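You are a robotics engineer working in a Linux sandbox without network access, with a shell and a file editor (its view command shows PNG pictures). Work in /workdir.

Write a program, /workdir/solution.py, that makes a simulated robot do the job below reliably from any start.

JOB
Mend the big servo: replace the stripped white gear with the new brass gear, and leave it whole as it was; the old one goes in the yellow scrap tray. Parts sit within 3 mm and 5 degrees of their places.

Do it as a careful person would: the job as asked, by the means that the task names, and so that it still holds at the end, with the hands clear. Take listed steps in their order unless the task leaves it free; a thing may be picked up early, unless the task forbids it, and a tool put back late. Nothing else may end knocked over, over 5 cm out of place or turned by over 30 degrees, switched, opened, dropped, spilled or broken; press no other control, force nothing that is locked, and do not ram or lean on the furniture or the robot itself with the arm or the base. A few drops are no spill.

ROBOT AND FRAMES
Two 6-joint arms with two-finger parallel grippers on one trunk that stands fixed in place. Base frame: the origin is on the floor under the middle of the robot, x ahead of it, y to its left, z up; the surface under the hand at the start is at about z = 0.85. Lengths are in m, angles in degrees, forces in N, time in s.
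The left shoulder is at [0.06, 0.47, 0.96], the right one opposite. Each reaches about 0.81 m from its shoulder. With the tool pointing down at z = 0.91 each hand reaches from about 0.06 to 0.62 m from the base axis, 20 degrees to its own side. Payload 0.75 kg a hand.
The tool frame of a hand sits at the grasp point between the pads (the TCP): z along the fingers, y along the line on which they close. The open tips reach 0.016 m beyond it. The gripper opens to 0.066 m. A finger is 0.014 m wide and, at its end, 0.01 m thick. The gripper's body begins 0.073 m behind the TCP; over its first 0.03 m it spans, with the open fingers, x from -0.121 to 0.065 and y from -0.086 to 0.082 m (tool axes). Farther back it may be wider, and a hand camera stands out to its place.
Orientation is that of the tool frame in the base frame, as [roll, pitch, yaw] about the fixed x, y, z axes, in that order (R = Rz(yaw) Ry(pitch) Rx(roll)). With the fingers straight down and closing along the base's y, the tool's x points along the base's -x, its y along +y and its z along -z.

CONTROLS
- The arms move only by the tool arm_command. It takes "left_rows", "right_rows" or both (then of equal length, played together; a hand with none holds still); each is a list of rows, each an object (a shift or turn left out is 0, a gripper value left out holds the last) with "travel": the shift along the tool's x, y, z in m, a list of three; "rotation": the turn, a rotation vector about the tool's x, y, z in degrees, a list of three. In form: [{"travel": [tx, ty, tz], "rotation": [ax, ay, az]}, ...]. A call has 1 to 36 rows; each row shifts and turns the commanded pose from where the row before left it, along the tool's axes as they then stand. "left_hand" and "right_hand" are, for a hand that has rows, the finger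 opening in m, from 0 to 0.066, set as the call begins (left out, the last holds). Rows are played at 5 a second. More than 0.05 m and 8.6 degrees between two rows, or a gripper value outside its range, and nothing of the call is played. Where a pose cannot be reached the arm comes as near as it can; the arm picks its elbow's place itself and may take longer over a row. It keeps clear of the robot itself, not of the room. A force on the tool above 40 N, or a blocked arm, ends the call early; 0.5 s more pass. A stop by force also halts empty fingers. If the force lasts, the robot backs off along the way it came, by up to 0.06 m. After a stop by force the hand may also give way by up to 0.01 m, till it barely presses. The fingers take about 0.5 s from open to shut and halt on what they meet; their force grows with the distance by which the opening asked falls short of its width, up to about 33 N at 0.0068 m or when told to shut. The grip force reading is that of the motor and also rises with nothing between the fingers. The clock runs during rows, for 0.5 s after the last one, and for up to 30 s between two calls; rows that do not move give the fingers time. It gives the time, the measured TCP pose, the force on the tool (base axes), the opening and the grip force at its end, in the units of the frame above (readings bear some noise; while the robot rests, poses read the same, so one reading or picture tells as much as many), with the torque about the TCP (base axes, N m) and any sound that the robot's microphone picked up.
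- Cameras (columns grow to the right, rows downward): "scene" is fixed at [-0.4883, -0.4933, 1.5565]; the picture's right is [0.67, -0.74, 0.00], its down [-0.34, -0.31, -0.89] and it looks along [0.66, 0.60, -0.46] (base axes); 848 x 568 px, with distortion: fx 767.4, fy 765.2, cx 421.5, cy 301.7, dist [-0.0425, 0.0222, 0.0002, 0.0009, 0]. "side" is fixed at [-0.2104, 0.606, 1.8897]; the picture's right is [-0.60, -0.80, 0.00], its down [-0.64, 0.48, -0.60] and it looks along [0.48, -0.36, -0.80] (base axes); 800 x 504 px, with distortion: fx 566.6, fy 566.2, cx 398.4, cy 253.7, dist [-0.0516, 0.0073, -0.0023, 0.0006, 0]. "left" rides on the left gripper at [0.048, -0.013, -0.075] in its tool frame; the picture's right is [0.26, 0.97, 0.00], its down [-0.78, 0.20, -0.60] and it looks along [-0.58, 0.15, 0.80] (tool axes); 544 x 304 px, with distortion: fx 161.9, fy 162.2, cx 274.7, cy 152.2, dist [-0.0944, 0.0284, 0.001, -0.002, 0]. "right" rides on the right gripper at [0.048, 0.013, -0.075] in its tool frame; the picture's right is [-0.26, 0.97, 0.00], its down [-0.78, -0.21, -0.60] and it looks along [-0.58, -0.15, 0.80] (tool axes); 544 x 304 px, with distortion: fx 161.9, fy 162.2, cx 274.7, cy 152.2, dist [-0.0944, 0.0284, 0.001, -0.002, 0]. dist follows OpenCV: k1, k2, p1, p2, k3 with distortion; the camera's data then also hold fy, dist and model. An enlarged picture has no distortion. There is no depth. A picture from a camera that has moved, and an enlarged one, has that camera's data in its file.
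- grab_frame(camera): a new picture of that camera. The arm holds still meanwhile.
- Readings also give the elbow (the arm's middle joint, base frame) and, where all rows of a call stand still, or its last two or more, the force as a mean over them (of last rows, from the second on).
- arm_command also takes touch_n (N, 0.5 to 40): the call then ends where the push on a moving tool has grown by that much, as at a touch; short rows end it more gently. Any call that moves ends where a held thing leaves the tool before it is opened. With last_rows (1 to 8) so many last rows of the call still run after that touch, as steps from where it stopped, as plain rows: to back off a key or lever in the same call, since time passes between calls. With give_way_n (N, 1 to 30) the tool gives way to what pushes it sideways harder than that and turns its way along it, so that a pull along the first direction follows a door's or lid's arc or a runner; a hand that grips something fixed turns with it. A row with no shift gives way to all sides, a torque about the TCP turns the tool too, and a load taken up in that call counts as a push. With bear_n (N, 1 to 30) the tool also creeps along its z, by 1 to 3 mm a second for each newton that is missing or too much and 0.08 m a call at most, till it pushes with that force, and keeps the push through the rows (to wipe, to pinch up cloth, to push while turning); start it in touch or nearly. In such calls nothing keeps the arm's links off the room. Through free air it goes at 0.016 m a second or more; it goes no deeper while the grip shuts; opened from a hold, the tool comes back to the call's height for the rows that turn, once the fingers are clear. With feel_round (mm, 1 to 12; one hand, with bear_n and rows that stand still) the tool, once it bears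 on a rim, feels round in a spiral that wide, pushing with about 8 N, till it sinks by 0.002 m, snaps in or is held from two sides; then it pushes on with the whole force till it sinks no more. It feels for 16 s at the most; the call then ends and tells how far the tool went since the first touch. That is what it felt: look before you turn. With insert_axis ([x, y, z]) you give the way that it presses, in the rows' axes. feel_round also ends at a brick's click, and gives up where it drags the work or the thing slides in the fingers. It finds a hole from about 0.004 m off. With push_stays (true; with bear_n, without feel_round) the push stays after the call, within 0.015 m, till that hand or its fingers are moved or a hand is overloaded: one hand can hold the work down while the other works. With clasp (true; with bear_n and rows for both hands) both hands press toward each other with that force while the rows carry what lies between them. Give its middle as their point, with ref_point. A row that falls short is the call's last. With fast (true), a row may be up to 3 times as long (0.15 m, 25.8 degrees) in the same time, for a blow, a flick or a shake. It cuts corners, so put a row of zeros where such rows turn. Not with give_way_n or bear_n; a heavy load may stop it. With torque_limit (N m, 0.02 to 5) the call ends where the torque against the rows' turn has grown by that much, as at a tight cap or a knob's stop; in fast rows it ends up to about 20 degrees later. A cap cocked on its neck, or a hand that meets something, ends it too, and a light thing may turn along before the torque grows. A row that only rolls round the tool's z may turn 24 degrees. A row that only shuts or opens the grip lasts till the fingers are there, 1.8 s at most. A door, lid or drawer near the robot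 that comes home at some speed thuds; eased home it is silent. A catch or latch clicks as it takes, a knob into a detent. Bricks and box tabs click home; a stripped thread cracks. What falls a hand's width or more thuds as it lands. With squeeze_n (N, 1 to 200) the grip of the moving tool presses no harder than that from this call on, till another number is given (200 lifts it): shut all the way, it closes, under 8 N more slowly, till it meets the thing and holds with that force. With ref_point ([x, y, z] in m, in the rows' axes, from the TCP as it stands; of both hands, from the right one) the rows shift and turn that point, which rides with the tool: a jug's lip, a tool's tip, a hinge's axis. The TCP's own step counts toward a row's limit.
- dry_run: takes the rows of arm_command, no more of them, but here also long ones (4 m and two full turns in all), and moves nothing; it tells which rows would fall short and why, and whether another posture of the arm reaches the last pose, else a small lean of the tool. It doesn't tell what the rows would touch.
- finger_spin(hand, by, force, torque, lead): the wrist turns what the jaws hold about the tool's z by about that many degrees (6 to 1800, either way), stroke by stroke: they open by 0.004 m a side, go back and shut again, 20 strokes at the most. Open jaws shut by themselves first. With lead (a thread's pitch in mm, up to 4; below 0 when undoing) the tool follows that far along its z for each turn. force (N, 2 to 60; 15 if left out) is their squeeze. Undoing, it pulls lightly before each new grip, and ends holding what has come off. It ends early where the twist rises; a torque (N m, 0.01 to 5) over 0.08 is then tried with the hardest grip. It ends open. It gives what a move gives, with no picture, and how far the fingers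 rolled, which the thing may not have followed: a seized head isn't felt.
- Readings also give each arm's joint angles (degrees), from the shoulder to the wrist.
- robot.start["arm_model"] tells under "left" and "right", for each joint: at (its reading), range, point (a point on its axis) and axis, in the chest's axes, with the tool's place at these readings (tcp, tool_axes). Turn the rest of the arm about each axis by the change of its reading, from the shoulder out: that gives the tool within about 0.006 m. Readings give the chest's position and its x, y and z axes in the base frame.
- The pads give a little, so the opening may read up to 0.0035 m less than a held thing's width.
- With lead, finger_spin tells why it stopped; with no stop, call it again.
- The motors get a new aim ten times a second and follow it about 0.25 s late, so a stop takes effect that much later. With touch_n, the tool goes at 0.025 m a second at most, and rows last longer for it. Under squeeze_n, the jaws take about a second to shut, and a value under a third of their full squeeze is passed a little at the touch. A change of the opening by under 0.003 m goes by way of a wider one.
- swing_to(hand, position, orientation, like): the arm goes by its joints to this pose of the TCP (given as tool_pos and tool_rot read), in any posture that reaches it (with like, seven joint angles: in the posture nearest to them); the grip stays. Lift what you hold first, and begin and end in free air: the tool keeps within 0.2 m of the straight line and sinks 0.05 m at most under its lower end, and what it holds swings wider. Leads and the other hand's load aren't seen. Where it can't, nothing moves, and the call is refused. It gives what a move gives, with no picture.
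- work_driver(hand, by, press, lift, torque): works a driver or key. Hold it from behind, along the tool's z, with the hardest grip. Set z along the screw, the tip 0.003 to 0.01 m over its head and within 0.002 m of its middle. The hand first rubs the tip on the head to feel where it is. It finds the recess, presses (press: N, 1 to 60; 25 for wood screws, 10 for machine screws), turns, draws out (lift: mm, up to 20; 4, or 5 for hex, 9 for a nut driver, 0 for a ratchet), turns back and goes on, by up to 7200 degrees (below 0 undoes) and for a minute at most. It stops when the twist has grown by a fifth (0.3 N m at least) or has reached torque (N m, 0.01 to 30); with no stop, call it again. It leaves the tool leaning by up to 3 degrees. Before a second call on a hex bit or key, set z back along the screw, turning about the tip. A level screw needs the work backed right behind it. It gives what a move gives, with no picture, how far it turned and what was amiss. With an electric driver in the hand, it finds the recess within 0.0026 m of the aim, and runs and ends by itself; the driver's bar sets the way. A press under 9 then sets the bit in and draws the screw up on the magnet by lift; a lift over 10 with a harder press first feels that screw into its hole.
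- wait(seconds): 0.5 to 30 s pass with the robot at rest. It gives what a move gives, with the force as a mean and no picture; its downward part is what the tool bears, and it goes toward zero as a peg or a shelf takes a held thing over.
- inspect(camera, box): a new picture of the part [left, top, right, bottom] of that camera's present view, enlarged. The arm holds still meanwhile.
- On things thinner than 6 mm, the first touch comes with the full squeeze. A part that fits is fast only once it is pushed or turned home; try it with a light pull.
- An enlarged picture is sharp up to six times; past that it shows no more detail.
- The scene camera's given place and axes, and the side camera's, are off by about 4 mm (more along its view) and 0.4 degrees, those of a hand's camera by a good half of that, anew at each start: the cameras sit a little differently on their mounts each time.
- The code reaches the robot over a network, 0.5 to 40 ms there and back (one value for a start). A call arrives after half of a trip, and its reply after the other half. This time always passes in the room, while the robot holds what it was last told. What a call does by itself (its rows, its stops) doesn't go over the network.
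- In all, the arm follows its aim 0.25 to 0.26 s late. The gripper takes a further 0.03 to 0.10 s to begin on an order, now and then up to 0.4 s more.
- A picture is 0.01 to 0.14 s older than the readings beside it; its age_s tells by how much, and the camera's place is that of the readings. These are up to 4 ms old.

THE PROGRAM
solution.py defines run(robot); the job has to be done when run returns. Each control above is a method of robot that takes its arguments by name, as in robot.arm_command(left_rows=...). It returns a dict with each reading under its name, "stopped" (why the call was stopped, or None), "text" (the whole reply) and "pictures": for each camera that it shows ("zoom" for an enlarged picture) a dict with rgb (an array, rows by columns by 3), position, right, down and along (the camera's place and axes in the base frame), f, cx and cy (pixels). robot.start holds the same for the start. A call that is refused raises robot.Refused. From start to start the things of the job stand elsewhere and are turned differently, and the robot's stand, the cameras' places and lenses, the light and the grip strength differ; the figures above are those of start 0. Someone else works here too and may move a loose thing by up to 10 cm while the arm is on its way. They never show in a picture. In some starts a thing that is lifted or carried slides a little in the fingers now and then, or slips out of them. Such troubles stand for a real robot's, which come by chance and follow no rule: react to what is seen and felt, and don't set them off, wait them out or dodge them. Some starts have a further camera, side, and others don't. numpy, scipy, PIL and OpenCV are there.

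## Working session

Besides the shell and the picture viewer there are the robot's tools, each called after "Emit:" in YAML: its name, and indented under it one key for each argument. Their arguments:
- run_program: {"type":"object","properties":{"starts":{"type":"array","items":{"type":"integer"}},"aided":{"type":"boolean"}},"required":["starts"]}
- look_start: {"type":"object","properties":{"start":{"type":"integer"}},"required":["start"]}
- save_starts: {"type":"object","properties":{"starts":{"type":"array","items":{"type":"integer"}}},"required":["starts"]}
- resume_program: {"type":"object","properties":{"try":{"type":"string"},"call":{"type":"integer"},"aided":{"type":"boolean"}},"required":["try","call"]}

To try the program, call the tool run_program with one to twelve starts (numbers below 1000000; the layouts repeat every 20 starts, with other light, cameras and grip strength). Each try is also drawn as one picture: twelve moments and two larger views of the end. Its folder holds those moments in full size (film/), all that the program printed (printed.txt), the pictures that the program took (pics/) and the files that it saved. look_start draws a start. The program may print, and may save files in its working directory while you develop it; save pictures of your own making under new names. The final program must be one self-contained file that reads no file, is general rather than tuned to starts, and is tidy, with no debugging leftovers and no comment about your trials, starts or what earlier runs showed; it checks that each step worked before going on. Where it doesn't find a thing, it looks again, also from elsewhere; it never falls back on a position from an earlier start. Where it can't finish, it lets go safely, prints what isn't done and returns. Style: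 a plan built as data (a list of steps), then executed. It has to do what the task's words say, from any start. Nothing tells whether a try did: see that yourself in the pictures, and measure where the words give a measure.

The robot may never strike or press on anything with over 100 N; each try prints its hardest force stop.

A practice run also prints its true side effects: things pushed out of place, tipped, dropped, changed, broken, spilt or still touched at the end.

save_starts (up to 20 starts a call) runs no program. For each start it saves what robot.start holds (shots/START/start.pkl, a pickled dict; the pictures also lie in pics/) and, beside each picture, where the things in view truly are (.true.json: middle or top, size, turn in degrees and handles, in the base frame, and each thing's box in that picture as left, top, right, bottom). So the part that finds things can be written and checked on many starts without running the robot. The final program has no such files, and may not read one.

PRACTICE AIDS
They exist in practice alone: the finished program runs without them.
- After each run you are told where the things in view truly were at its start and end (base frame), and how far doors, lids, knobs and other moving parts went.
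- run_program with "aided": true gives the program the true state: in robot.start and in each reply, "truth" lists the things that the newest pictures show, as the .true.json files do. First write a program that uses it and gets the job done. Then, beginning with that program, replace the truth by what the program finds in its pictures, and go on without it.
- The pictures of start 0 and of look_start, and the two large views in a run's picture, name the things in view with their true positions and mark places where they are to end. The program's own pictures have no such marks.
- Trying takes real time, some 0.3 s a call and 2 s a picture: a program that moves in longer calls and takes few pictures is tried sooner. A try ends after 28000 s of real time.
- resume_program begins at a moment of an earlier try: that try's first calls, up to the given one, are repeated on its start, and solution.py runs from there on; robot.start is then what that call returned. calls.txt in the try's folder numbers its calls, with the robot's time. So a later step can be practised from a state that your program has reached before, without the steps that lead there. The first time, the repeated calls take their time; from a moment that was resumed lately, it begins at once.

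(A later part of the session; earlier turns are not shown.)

Emit:
run_program:
  starts: [180,181,183,184,186,187,188,190,191,192]
  aided: true

```text
start 180: the program ran to its end; ended at 263 s after 193 calls; force stops 0; side effects: gear new on the floor; picture: runs/033_start180/film.png
truly, at the start (base frame, m): new brass gear middle [0.283, 0.222, 0.858], turned -12.0 degrees; black gear cover middle [0.355, 0.18, 0.912], turned -90.0 degrees; red servo horn middle [0.355, 0.161, 0.934], turned -90.0 degrees; scrap tray top [0.345, -0.05, 0.854], turned -90.0 degrees; big servo leaflet middle [0.376, 0.554, 0.983], turned -93.0 degrees; aa battery middle [0.42, -0.24, 0.857], turned -77.0 degrees; camera tripod middle [0.755, 0.162, 1.115], turned -39.0 degrees; wire cutters handle middle [0.602, 0.184, 0.856], turned to -0.0 degrees (shut 0.0, open 22.0); wire cutters middle [0.603, 0.152, 0.855], turned -21.0 degrees
truly, at the end (base frame, m): new brass gear middle [0.167, 0.234, 0.013], turned -65.0 degrees; black gear cover middle [0.38, 0.048, 0.862], turned -90.0 degrees; red servo horn middle [0.29, 0.076, 0.858], turned -91.0 degrees; stripped white gear middle [0.344, -0.051, 0.862], turned -61.0 degrees; scrap tray top [0.345, -0.05, 0.854], turned -90.0 degrees; yellow scrap tray middle [0.345, -0.05, 0.862], turned -90.0 degrees; wire cutters middle [0.603, 0.152, 0.855], turned -21.0 degrees; wire cutters handle middle [0.602, 0.184, 0.856], turned to -0.0 degrees (shut 0.0, open 22.0); big servo leaflet middle [0.376, 0.554, 0.983], turned -93.0 degrees; aa battery middle [0.42, -0.24, 0.857], turned -77.0 degrees
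truly, parts that move: wire cutters handle turns from 0 (shut) to 22 (open) degrees: -0 at the start, -0 to -0 on the way, -0 at the end
DROP brass gear 14 21
Trying again: dev drop.
Stopped: the brass gear was not found. Not done: fit the brass gear; put the cover back; put the horn back; take the hand away.

start 181: the program ran to its end; ended at 539 s after 403 calls; force stops 0; side effects: none; picture: runs/033_start181/film.png
truly, at the start (base frame, m): new brass gear middle [0.341, -0.022, 0.858], turned -106.0 degrees; black gear cover middle [0.305, 0.08, 0.912], turned -90.0 degrees; red servo horn middle [0.305, 0.061, 0.934], turned -90.0 degrees; scrap tray top [0.295, -0.15, 0.854], turned -90.0 degrees; yellow scrap tray middle [0.295, -0.15, 0.862], turned -90.0 degrees; aa battery middle [0.37, -0.34, 0.857], turned -77.0 degrees; wire cutters middle [0.553, 0.052, 0.855], turned -21.0 degrees; wire cutters handle middle [0.552, 0.084, 0.856], turned to -0.0 degrees (shut 0.0, open 22.0); big servo leaflet middle [0.335, 0.462, 0.983], turned -89.0 degrees; camera tripod middle [0.705, 0.062, 1.115], turned -39.0 degrees
truly, at the end (base frame, m): new brass gear middle [0.305, 0.081, 0.908], turned -138.0 degrees; black gear cover middle [0.305, 0.08, 0.912], turned -90.0 degrees; red servo horn middle [0.305, 0.061, 0.934], turned -90.0 degrees; stripped white gear middle [0.295, -0.153, 0.862], turned -94.0 degrees; scrap tray top [0.295, -0.15, 0.854], turned -90.0 degrees; yellow scrap tray middle [0.295, -0.15, 0.862], turned -90.0 degrees; aa battery middle [0.37, -0.34, 0.857], turned -77.0 degrees; wire cutters middle [0.553, 0.052, 0.855], turned -21.0 degrees; wire cutters handle middle [0.552, 0.084, 0.856],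 turned to -0.0 degrees (shut 0.0, open 22.0); big servo leaflet middle [0.336, 0.467, 0.983], turned -89.0 degrees; camera tripod middle [0.705, 0.062, 1.115], turned -39.0 degrees
truly, parts that move: wire cutters handle turns from 0 (shut) to 22 (open) degrees: -0 at the start, -0 to -0 on the way, -0 at the end
DROP brass gear 8 10
Trying again: dev drop.
The brass gear cannot be fitted as it is held; setting it down for a new grip.
The brass gear cannot be fitted as it is held; setting it down for a new grip.
The servo is mended.

start 183: the program ran to its end; ended at 425 s after 353 calls; force stops 0; side effects: none; picture: runs/033_start183/film.png
truly, at the start (base frame, m): new brass gear middle [0.372, -0.057, 0.858], turned -18.0 degrees; black gear cover middle [0.405, 0.08, 0.912], turned -90.0 degrees; red servo horn middle [0.405, 0.061, 0.934], turned -90.0 degrees; scrap tray top [0.395, -0.15, 0.854], turned -90.0 degrees; yellow scrap tray middle [0.395, -0.15, 0.862], turned -90.0 degrees; aa battery middle [0.47, -0.34, 0.857], turned -77.0 degrees; big servo leaflet middle [0.422, 0.445, 0.983], turned -88.0 degrees
truly, at the end (base frame, m): new brass gear middle [0.405, 0.081, 0.908], turned -90.0 degrees; black gear cover middle [0.405, 0.08, 0.912], turned -90.0 degrees; red servo horn middle [0.405, 0.061, 0.934], turned -90.0 degrees; stripped white gear middle [0.396, -0.139, 0.862], turned -61.0 degrees; scrap tray top [0.395, -0.15, 0.854], turned -90.0 degrees; yellow scrap tray middle [0.395, -0.15, 0.862], turned -90.0 degrees; aa battery middle [0.47, -0.34, 0.857], turned -77.0 degrees; wire cutters middle [0.653, 0.052, 0.855], turned -21.0 degrees; big servo leaflet middle [0.422, 0.445, 0.983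], turned -88.0 degrees; wire cutters handle middle [0.652, 0.084, 0.856], turned to -0.0 degrees (shut 0.0, open 22.0); camera tripod middle [0.805, 0.062, 1.115], turned -39.0 degrees
truly, parts that move: wire cutters handle turns from 0 (shut) to 22 (open) degrees: -0 at the start, -0 to -0 on the way, -0 at the end
DROP horn 20 24
Trying again: dev drop.
Trying again: the left arm stopped: stopped in row 9 (left hand): the held thing left the tool; the commanded pose is now the measured one.
Trying again: something is in the way of the hand.
Trying again: something is in the way of the hand.
The servo is mended.

start 184: the program ran to its end; ended at 387 s after 328 calls; force stops 0; side effects: none; picture: runs/033_start184/film.png
truly, at the start (base frame, m): new brass gear middle [0.451, 0.117, 0.858], turned 8.0 degrees; black gear cover middle [0.355, 0.23, 0.912], turned -90.0 degrees; red servo horn middle [0.355, 0.211, 0.934], turned -90.0 degrees; scrap tray top [0.345, 0.0, 0.854], turned -90.0 degrees; big servo leaflet middle [0.371, 0.622, 0.983], turned -90.0 degrees; camera tripod middle [0.755, 0.212, 1.115], turned -39.0 degrees; aa battery middle [0.42, -0.19, 0.857], turned -77.0 degrees; wire cutters handle middle [0.602, 0.234, 0.856], turned to -0.0 degrees (shut 0.0, open 22.0); wire cutters middle [0.603, 0.202, 0.855], turned -21.0 degrees
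truly, at the end (base frame, m): new brass gear middle [0.355, 0.231, 0.908], turned 78.0 degrees; black gear cover middle [0.355, 0.23, 0.912], turned -90.0 degrees; red servo horn middle [0.355, 0.211, 0.934], turned -90.0 degrees; stripped white gear middle [0.351, -0.003, 0.863], turned -32.0 degrees; scrap tray top [0.345, 0.0, 0.854], turned -90.0 degrees; yellow scrap tray middle [0.345, 0.0, 0.862], turned -90.0 degrees; wire cutters middle [0.603, 0.202, 0.855], turned -21.0 degrees; wire cutters handle middle [0.602, 0.234, 0.856], turned to -0.0 degrees (shut 0.0, open 22.0); big servo leaflet middle [0.371, 0.622, 0.983], turned -90.0 degrees; aa battery middle [0.42, -0.19, 0.857], turned -77.0 degrees; camera tripod middle [0.755, 0.212, 1.115], turned -39.0 degrees
truly, parts that move: wire cutters handle turns from 0 (shut) to 22 (open) degrees: -0 at the start, -0 to -0 on the way, -0 at the end
DROP brass gear 12 23
Trying again: dev drop.
Trying again: something is in the way of the hand.
The servo is mended.

start 186: the program ran to its end; ended at 585 s after 418 calls; force stops 0; side effects: none; picture: runs/033_start186/film.png
truly, at the start (base frame, m): new brass gear middle [0.431, 0.279, 0.858], turned 177.0 degrees; black gear cover middle [0.355, 0.18, 0.912], turned -90.0 degrees; red servo horn middle [0.355, 0.161, 0.934], turned -90.0 degrees; scrap tray top [0.345, -0.05, 0.854], turned -90.0 degrees; big servo leaflet middle [0.399, 0.57, 0.983], turned -90.0 degrees; aa battery middle [0.42, -0.24, 0.857], turned -77.0 degrees; camera tripod middle [0.755, 0.162, 1.115], turned -39.0 degrees; wire cutters handle middle [0.602, 0.184, 0.856], turned to -0.0 degrees (shut 0.0, open 22.0); wire cutters middle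 [0.603, 0.152, 0.855], turned -21.0 degrees
truly, at the end (base frame, m): new brass gear middle [0.355, 0.181, 0.908], turned -66.0 degrees; black gear cover middle [0.355, 0.18, 0.912], turned -90.0 degrees; red servo horn middle [0.355, 0.161, 0.934], turned -90.0 degrees; stripped white gear middle [0.346, -0.051, 0.862], turned -61.0 degrees; scrap tray top [0.345, -0.05, 0.854], turned -90.0 degrees; yellow scrap tray middle [0.345, -0.05, 0.862], turned -90.0 degrees; wire cutters middle [0.603, 0.152, 0.855], turned -21.0 degrees; wire cutters handle middle [0.602, 0.184, 0.856], turned to -0.0 degrees (shut 0.0, open 22.0); aa battery middle [0.42, -0.24, 0.857], turned -77.0 degrees; big servo leaflet middle [0.399, 0.57, 0.983], turned -90.0 degrees
truly, parts that move: wire cutters handle turns from 0 (shut) to 22 (open) degrees: -0 at the start, -0 to -0 on the way, -0 at the end
DROP brass gear 26 39
Trying again: dev drop.
The brass gear cannot be fitted as it is held; setting it down for a new grip.
Trying again: something is in the way of the hand.
The brass gear cannot be fitted as it is held; setting it down for a new grip.
DROP horn 2 10
Trying again: dev drop.
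The servo is mended.

start 187: the program ran to its end; ended at 490 s after 389 calls; force stops 0; side effects: none; picture: runs/033_start187/film.png
truly, at the start (base frame, m): new brass gear middle [0.488, 0.145, 0.858], turned -89.0 degrees; black gear cover middle [0.405, 0.08, 0.912], turned -90.0 degrees; red servo horn middle [0.405, 0.061, 0.934], turned -90.0 degrees; scrap tray top [0.395, -0.15, 0.854], turned -90.0 degrees; yellow scrap tray middle [0.395, -0.15, 0.862], turned -90.0 degrees; big servo leaflet middle [0.433, 0.454, 0.983], turned -91.0 degrees; aa battery middle [0.47, -0.34, 0.857], turned -77.0 degrees; wire cutters middle [0.653, 0.052, 0.855], turned -21.0 degrees; wire cutters handle middle [0.652, 0.084, 0.856], turned to -0.0 degrees (shut 0.0, open 22.0)
truly, at the end (base frame, m): new brass gear middle [0.405, 0.081, 0.908], turned 51.0 degrees; black gear cover middle [0.405, 0.08, 0.912], turned -91.0 degrees; red servo horn middle [0.405, 0.061, 0.934], turned -91.0 degrees; stripped white gear middle [0.387, -0.15, 0.863], turned -79.0 degrees; scrap tray top [0.395, -0.15, 0.854], turned -90.0 degrees; yellow scrap tray middle [0.395, -0.15, 0.862], turned -90.0 degrees; aa battery middle [0.47, -0.34, 0.857], turned -77.0 degrees; wire cutters middle [0.653, 0.052, 0.855], turned -21.0 degrees; wire cutters handle middle [0.652, 0.084, 0.856], turned to -0.0 degrees (shut 0.0, open 22.0); big servo leaflet middle [0.433, 0.454, 0.983], turned -91.0 degrees; camera tripod middle [0.805, 0.062, 1.115], turned -39.0 degrees
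truly, parts that move: wire cutters handle turns from 0 (shut) to 22 (open) degrees: -0 at the start, -0 to -0 on the way, -0 at the end
DROP brass gear 21 32
Trying again: dev drop.
DROP cover 5 13
Trying again: dev drop.
The cover cannot be fitted as it is held; setting it down for a new grip.
The servo is mended.

start 188: the program ran to its end; ended at 387 s after 344 calls; force stops 0; side effects: none; picture: runs/033_start188/film.png
truly, at the start (base frame, m): new brass gear middle [0.278, 0.007, 0.858], turned -19.0 degrees; black gear cover middle [0.355, 0.08, 0.912], turned -90.0 degrees; red servo horn middle [0.355, 0.061, 0.934], turned -90.0 degrees; scrap tray top [0.345, -0.15, 0.854], turned -90.0 degrees; yellow scrap tray middle [0.345, -0.15, 0.862], turned -90.0 degrees; big servo leaflet middle [0.388, 0.457, 0.983], turned -92.0 degrees; aa battery middle [0.42, -0.34, 0.857], turned -77.0 degrees; wire cutters handle middle [0.602, 0.084, 0.856], turned to -0.0 degrees (shut 0.0, open 22.0); wire cutters middle [0.603, 0.052, 0.855], turned -21.0 degrees; camera tripod middle [0.755, 0.062, 1.115], turned -39.0 degrees
truly, at the end (base frame, m): new brass gear middle [0.355, 0.081, 0.908], turned 6.0 degrees; black gear cover middle [0.355, 0.08, 0.912], turned -90.0 degrees; red servo horn middle [0.355, 0.061, 0.934], turned -90.0 degrees; stripped white gear middle [0.346, -0.15, 0.862], turned -87.0 degrees; scrap tray top [0.345, -0.15, 0.854], turned -90.0 degrees; yellow scrap tray middle [0.345, -0.15, 0.862], turned -90.0 degrees; aa battery middle [0.42, -0.34, 0.857], turned -77.0 degrees; wire cutters middle [0.603, 0.052, 0.855], turned -21.0 degrees; wire cutters handle middle [0.602, 0.084, 0.856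], turned to -0.0 degrees (shut 0.0, open 22.0); big servo leaflet middle [0.388, 0.457, 0.983], turned -92.0 degrees; camera tripod middle [0.755, 0.062, 1.115], turned -39.0 degrees
truly, parts that move: wire cutters handle turns from 0 (shut) to 22 (open) degrees: -0 at the start, -0 to -0 on the way, -0 at the end
DROP brass gear 3 10
Trying again: dev drop.
The servo is mended.

start 190: the program ran to its end; ended at 411 s after 380 calls; force stops 0; side effects: none; picture: runs/033_start190/film.png
truly, at the start (base frame, m): new brass gear middle [0.428, -0.024, 0.858], turned 38.0 degrees; black gear cover middle [0.355, 0.13, 0.912], turned -90.0 degrees; red servo horn middle [0.355, 0.111, 0.934], turned -90.0 degrees; scrap tray top [0.345, -0.1, 0.854], turned -90.0 degrees; yellow scrap tray middle [0.345, -0.1, 0.862], turned -90.0 degrees; aa battery middle [0.42, -0.29, 0.857], turned -77.0 degrees; wire cutters middle [0.603, 0.102, 0.855], turned -21.0 degrees; big servo leaflet middle [0.39, 0.502, 0.983], turned -92.0 degrees; wire cutters handle middle [0.602, 0.134, 0.856], turned to -0.0 degrees (shut 0.0, open 22.0); camera tripod middle [0.755, 0.112, 1.115], turned -39.0 degrees
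truly, at the end (base frame, m): new brass gear middle [0.355, 0.131, 0.908], turned 6.0 degrees; black gear cover middle [0.355, 0.13, 0.912], turned -90.0 degrees; red servo horn middle [0.355, 0.111, 0.934], turned -90.0 degrees; stripped white gear middle [0.344, -0.082, 0.862], turned -62.0 degrees; scrap tray top [0.345, -0.1, 0.854], turned -90.0 degrees; yellow scrap tray middle [0.345, -0.1, 0.862], turned -90.0 degrees; aa battery middle [0.42, -0.29, 0.857], turned -77.0 degrees; wire cutters middle [0.603, 0.102, 0.855], turned -21.0 degrees; wire cutters handle middle [0.602, 0.134, 0.856], turned to -0.0 degrees (shut 0.0, open 22.0); big servo leaflet middle [0.39, 0.502, 0.983], turned -92.0 degrees; camera tripod middle [0.755, 0.112, 1.115], turned -39.0 degrees
truly, parts that move: wire cutters handle turns from 0 (shut) to 22 (open) degrees: -0 at the start, -0 to -0 on the way, -0 at the end
DROP brass gear 2 24
Trying again: dev drop.
The servo is mended.

start 191: the program ran to its end; ended at 411 s after 343 calls; force stops 0; side effects: none; picture: runs/033_start191/film.png
truly, at the start (base frame, m): new brass gear middle [0.493, 0.25, 0.858], turned 109.0 degrees; black gear cover middle [0.405, 0.18, 0.912], turned -90.0 degrees; red servo horn middle [0.405, 0.161, 0.934], turned -90.0 degrees; scrap tray top [0.395, -0.05, 0.854], turned -90.0 degrees; yellow scrap tray middle [0.395, -0.05, 0.862], turned -90.0 degrees; big servo leaflet middle [0.437, 0.567, 0.983], turned -92.0 degrees; aa battery middle [0.47, -0.24, 0.857], turned -77.0 degrees
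truly, at the end (base frame, m): new brass gear middle [0.405, 0.181, 0.908], turned 7.0 degrees; black gear cover middle [0.405, 0.18, 0.912], turned -90.0 degrees; red servo horn middle [0.405, 0.161, 0.934], turned -90.0 degrees; stripped white gear middle [0.394, -0.05, 0.862], turned -32.0 degrees; scrap tray top [0.395, -0.05, 0.854], turned -90.0 degrees; yellow scrap tray middle [0.395, -0.05, 0.862], turned -90.0 degrees; wire cutters middle [0.653, 0.152, 0.855], turned -21.0 degrees; wire cutters handle middle [0.652, 0.184, 0.856], turned to -0.0 degrees (shut 0.0, open 22.0); big servo leaflet middle [0.437, 0.567, 0.983], turned -92.0 degrees; aa battery middle [0.47, -0.24, 0.857], turned -77.0 degrees; camera tripod middle [0.805, 0.162, 1.115], turned -39.0 degrees
truly, parts that move: wire cutters handle turns from 0 (shut) to 22 (open) degrees: -0 at the start, -0 to -0 on the way, -0 at the end
DROP brass gear 2 28
Trying again: dev drop.
The servo is mended.

start 192: the program ran to its end; ended at 359 s after 207 calls; force stops 0; side effects: gear new on the floor; picture: runs/033_start192/film.png
truly, at the start (base frame, m): new brass gear middle [0.437, 0.159, 0.858], turned 131.0 degrees; black gear cover middle [0.355, 0.13, 0.912], turned -90.0 degrees; red servo horn middle [0.355, 0.111, 0.934], turned -90.0 degrees; scrap tray top [0.345, -0.1, 0.854], turned -90.0 degrees; yellow scrap tray middle [0.345, -0.1, 0.862], turned -90.0 degrees; big servo leaflet middle [0.374, 0.494, 0.983], turned -93.0 degrees; aa battery middle [0.42, -0.29, 0.857], turned -77.0 degrees; wire cutters middle [0.603, 0.102, 0.855], turned -21.0 degrees; camera tripod middle [0.755, 0.112, 1.115], turned -39.0 degrees; wire cutters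 handle middle [0.602, 0.134, 0.856], turned to -0.0 degrees (shut 0.0, open 22.0)
truly, at the end (base frame, m): new brass gear middle [0.463, 0.217, 0.008], turned -51.0 degrees; black gear cover middle [0.382, -0.001, 0.862], turned -90.0 degrees; red servo horn middle [0.288, 0.026, 0.858], turned -91.0 degrees; stripped white gear middle [0.346, -0.093, 0.863], turned -56.0 degrees; scrap tray top [0.345, -0.1, 0.854], turned -90.0 degrees; yellow scrap tray middle [0.345, -0.1, 0.862], turned -90.0 degrees; aa battery middle [0.42, -0.29, 0.857], turned -77.0 degrees; wire cutters middle [0.603, 0.102, 0.855], turned -21.0 degrees; big servo leaflet middle [0.374, 0.494, 0.983], turned -93.0 degrees; wire cutters handle middle [0.602, 0.134, 0.856], turned to -0.0 degrees (shut 0.0, open 22.0)
truly, parts that move: wire cutters handle turns from 0 (shut) to 22 (open) degrees: -0 at the start, -0 to -0 on the way, -0 at the end
DROP brass gear 17 28
Trying again: dev drop.
Stopped: the brass gear was not found. Not done: fit the brass gear; put the cover back; put the horn back; take the hand away.
```

```bash
cd /workdir && ls && wc -l src/*.py
```

```text
an.py
build.sh
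cal1.py
cal2.py
cal3.py
cal4.py
cal5.py
cl.sh
cs.py
cv1.py
dev0.py
devdrop.py
devtools.py
ed.py
eng.py
fs.py
hid.py
hv.py
it.py
kin.py
log.txt
mc.py
misses.py
mont.py
off.py
pics
plot.py
pt.py
rt.py
runs
sec.sh
shots
slides.py
snap.py
solution.py
src
src_023
src_026
src_027
src_028
src_030
src_031
src_old
start0
summ.py
t.py
t_trial.py
tr.sh
v
vis.py
  108 src/a_geom.py
  105 src/b_model.py
   45 src/b_parts.py
  321 src/c_vision.py
  133 src/d_arm.py
   90 src/e_hand.py
   60 src/f_bench.py
  134 src/g_things.py
  159 src/h_scene.py
  155 src/i_choice.py
  303 src/j_job.py
 1613 total
```

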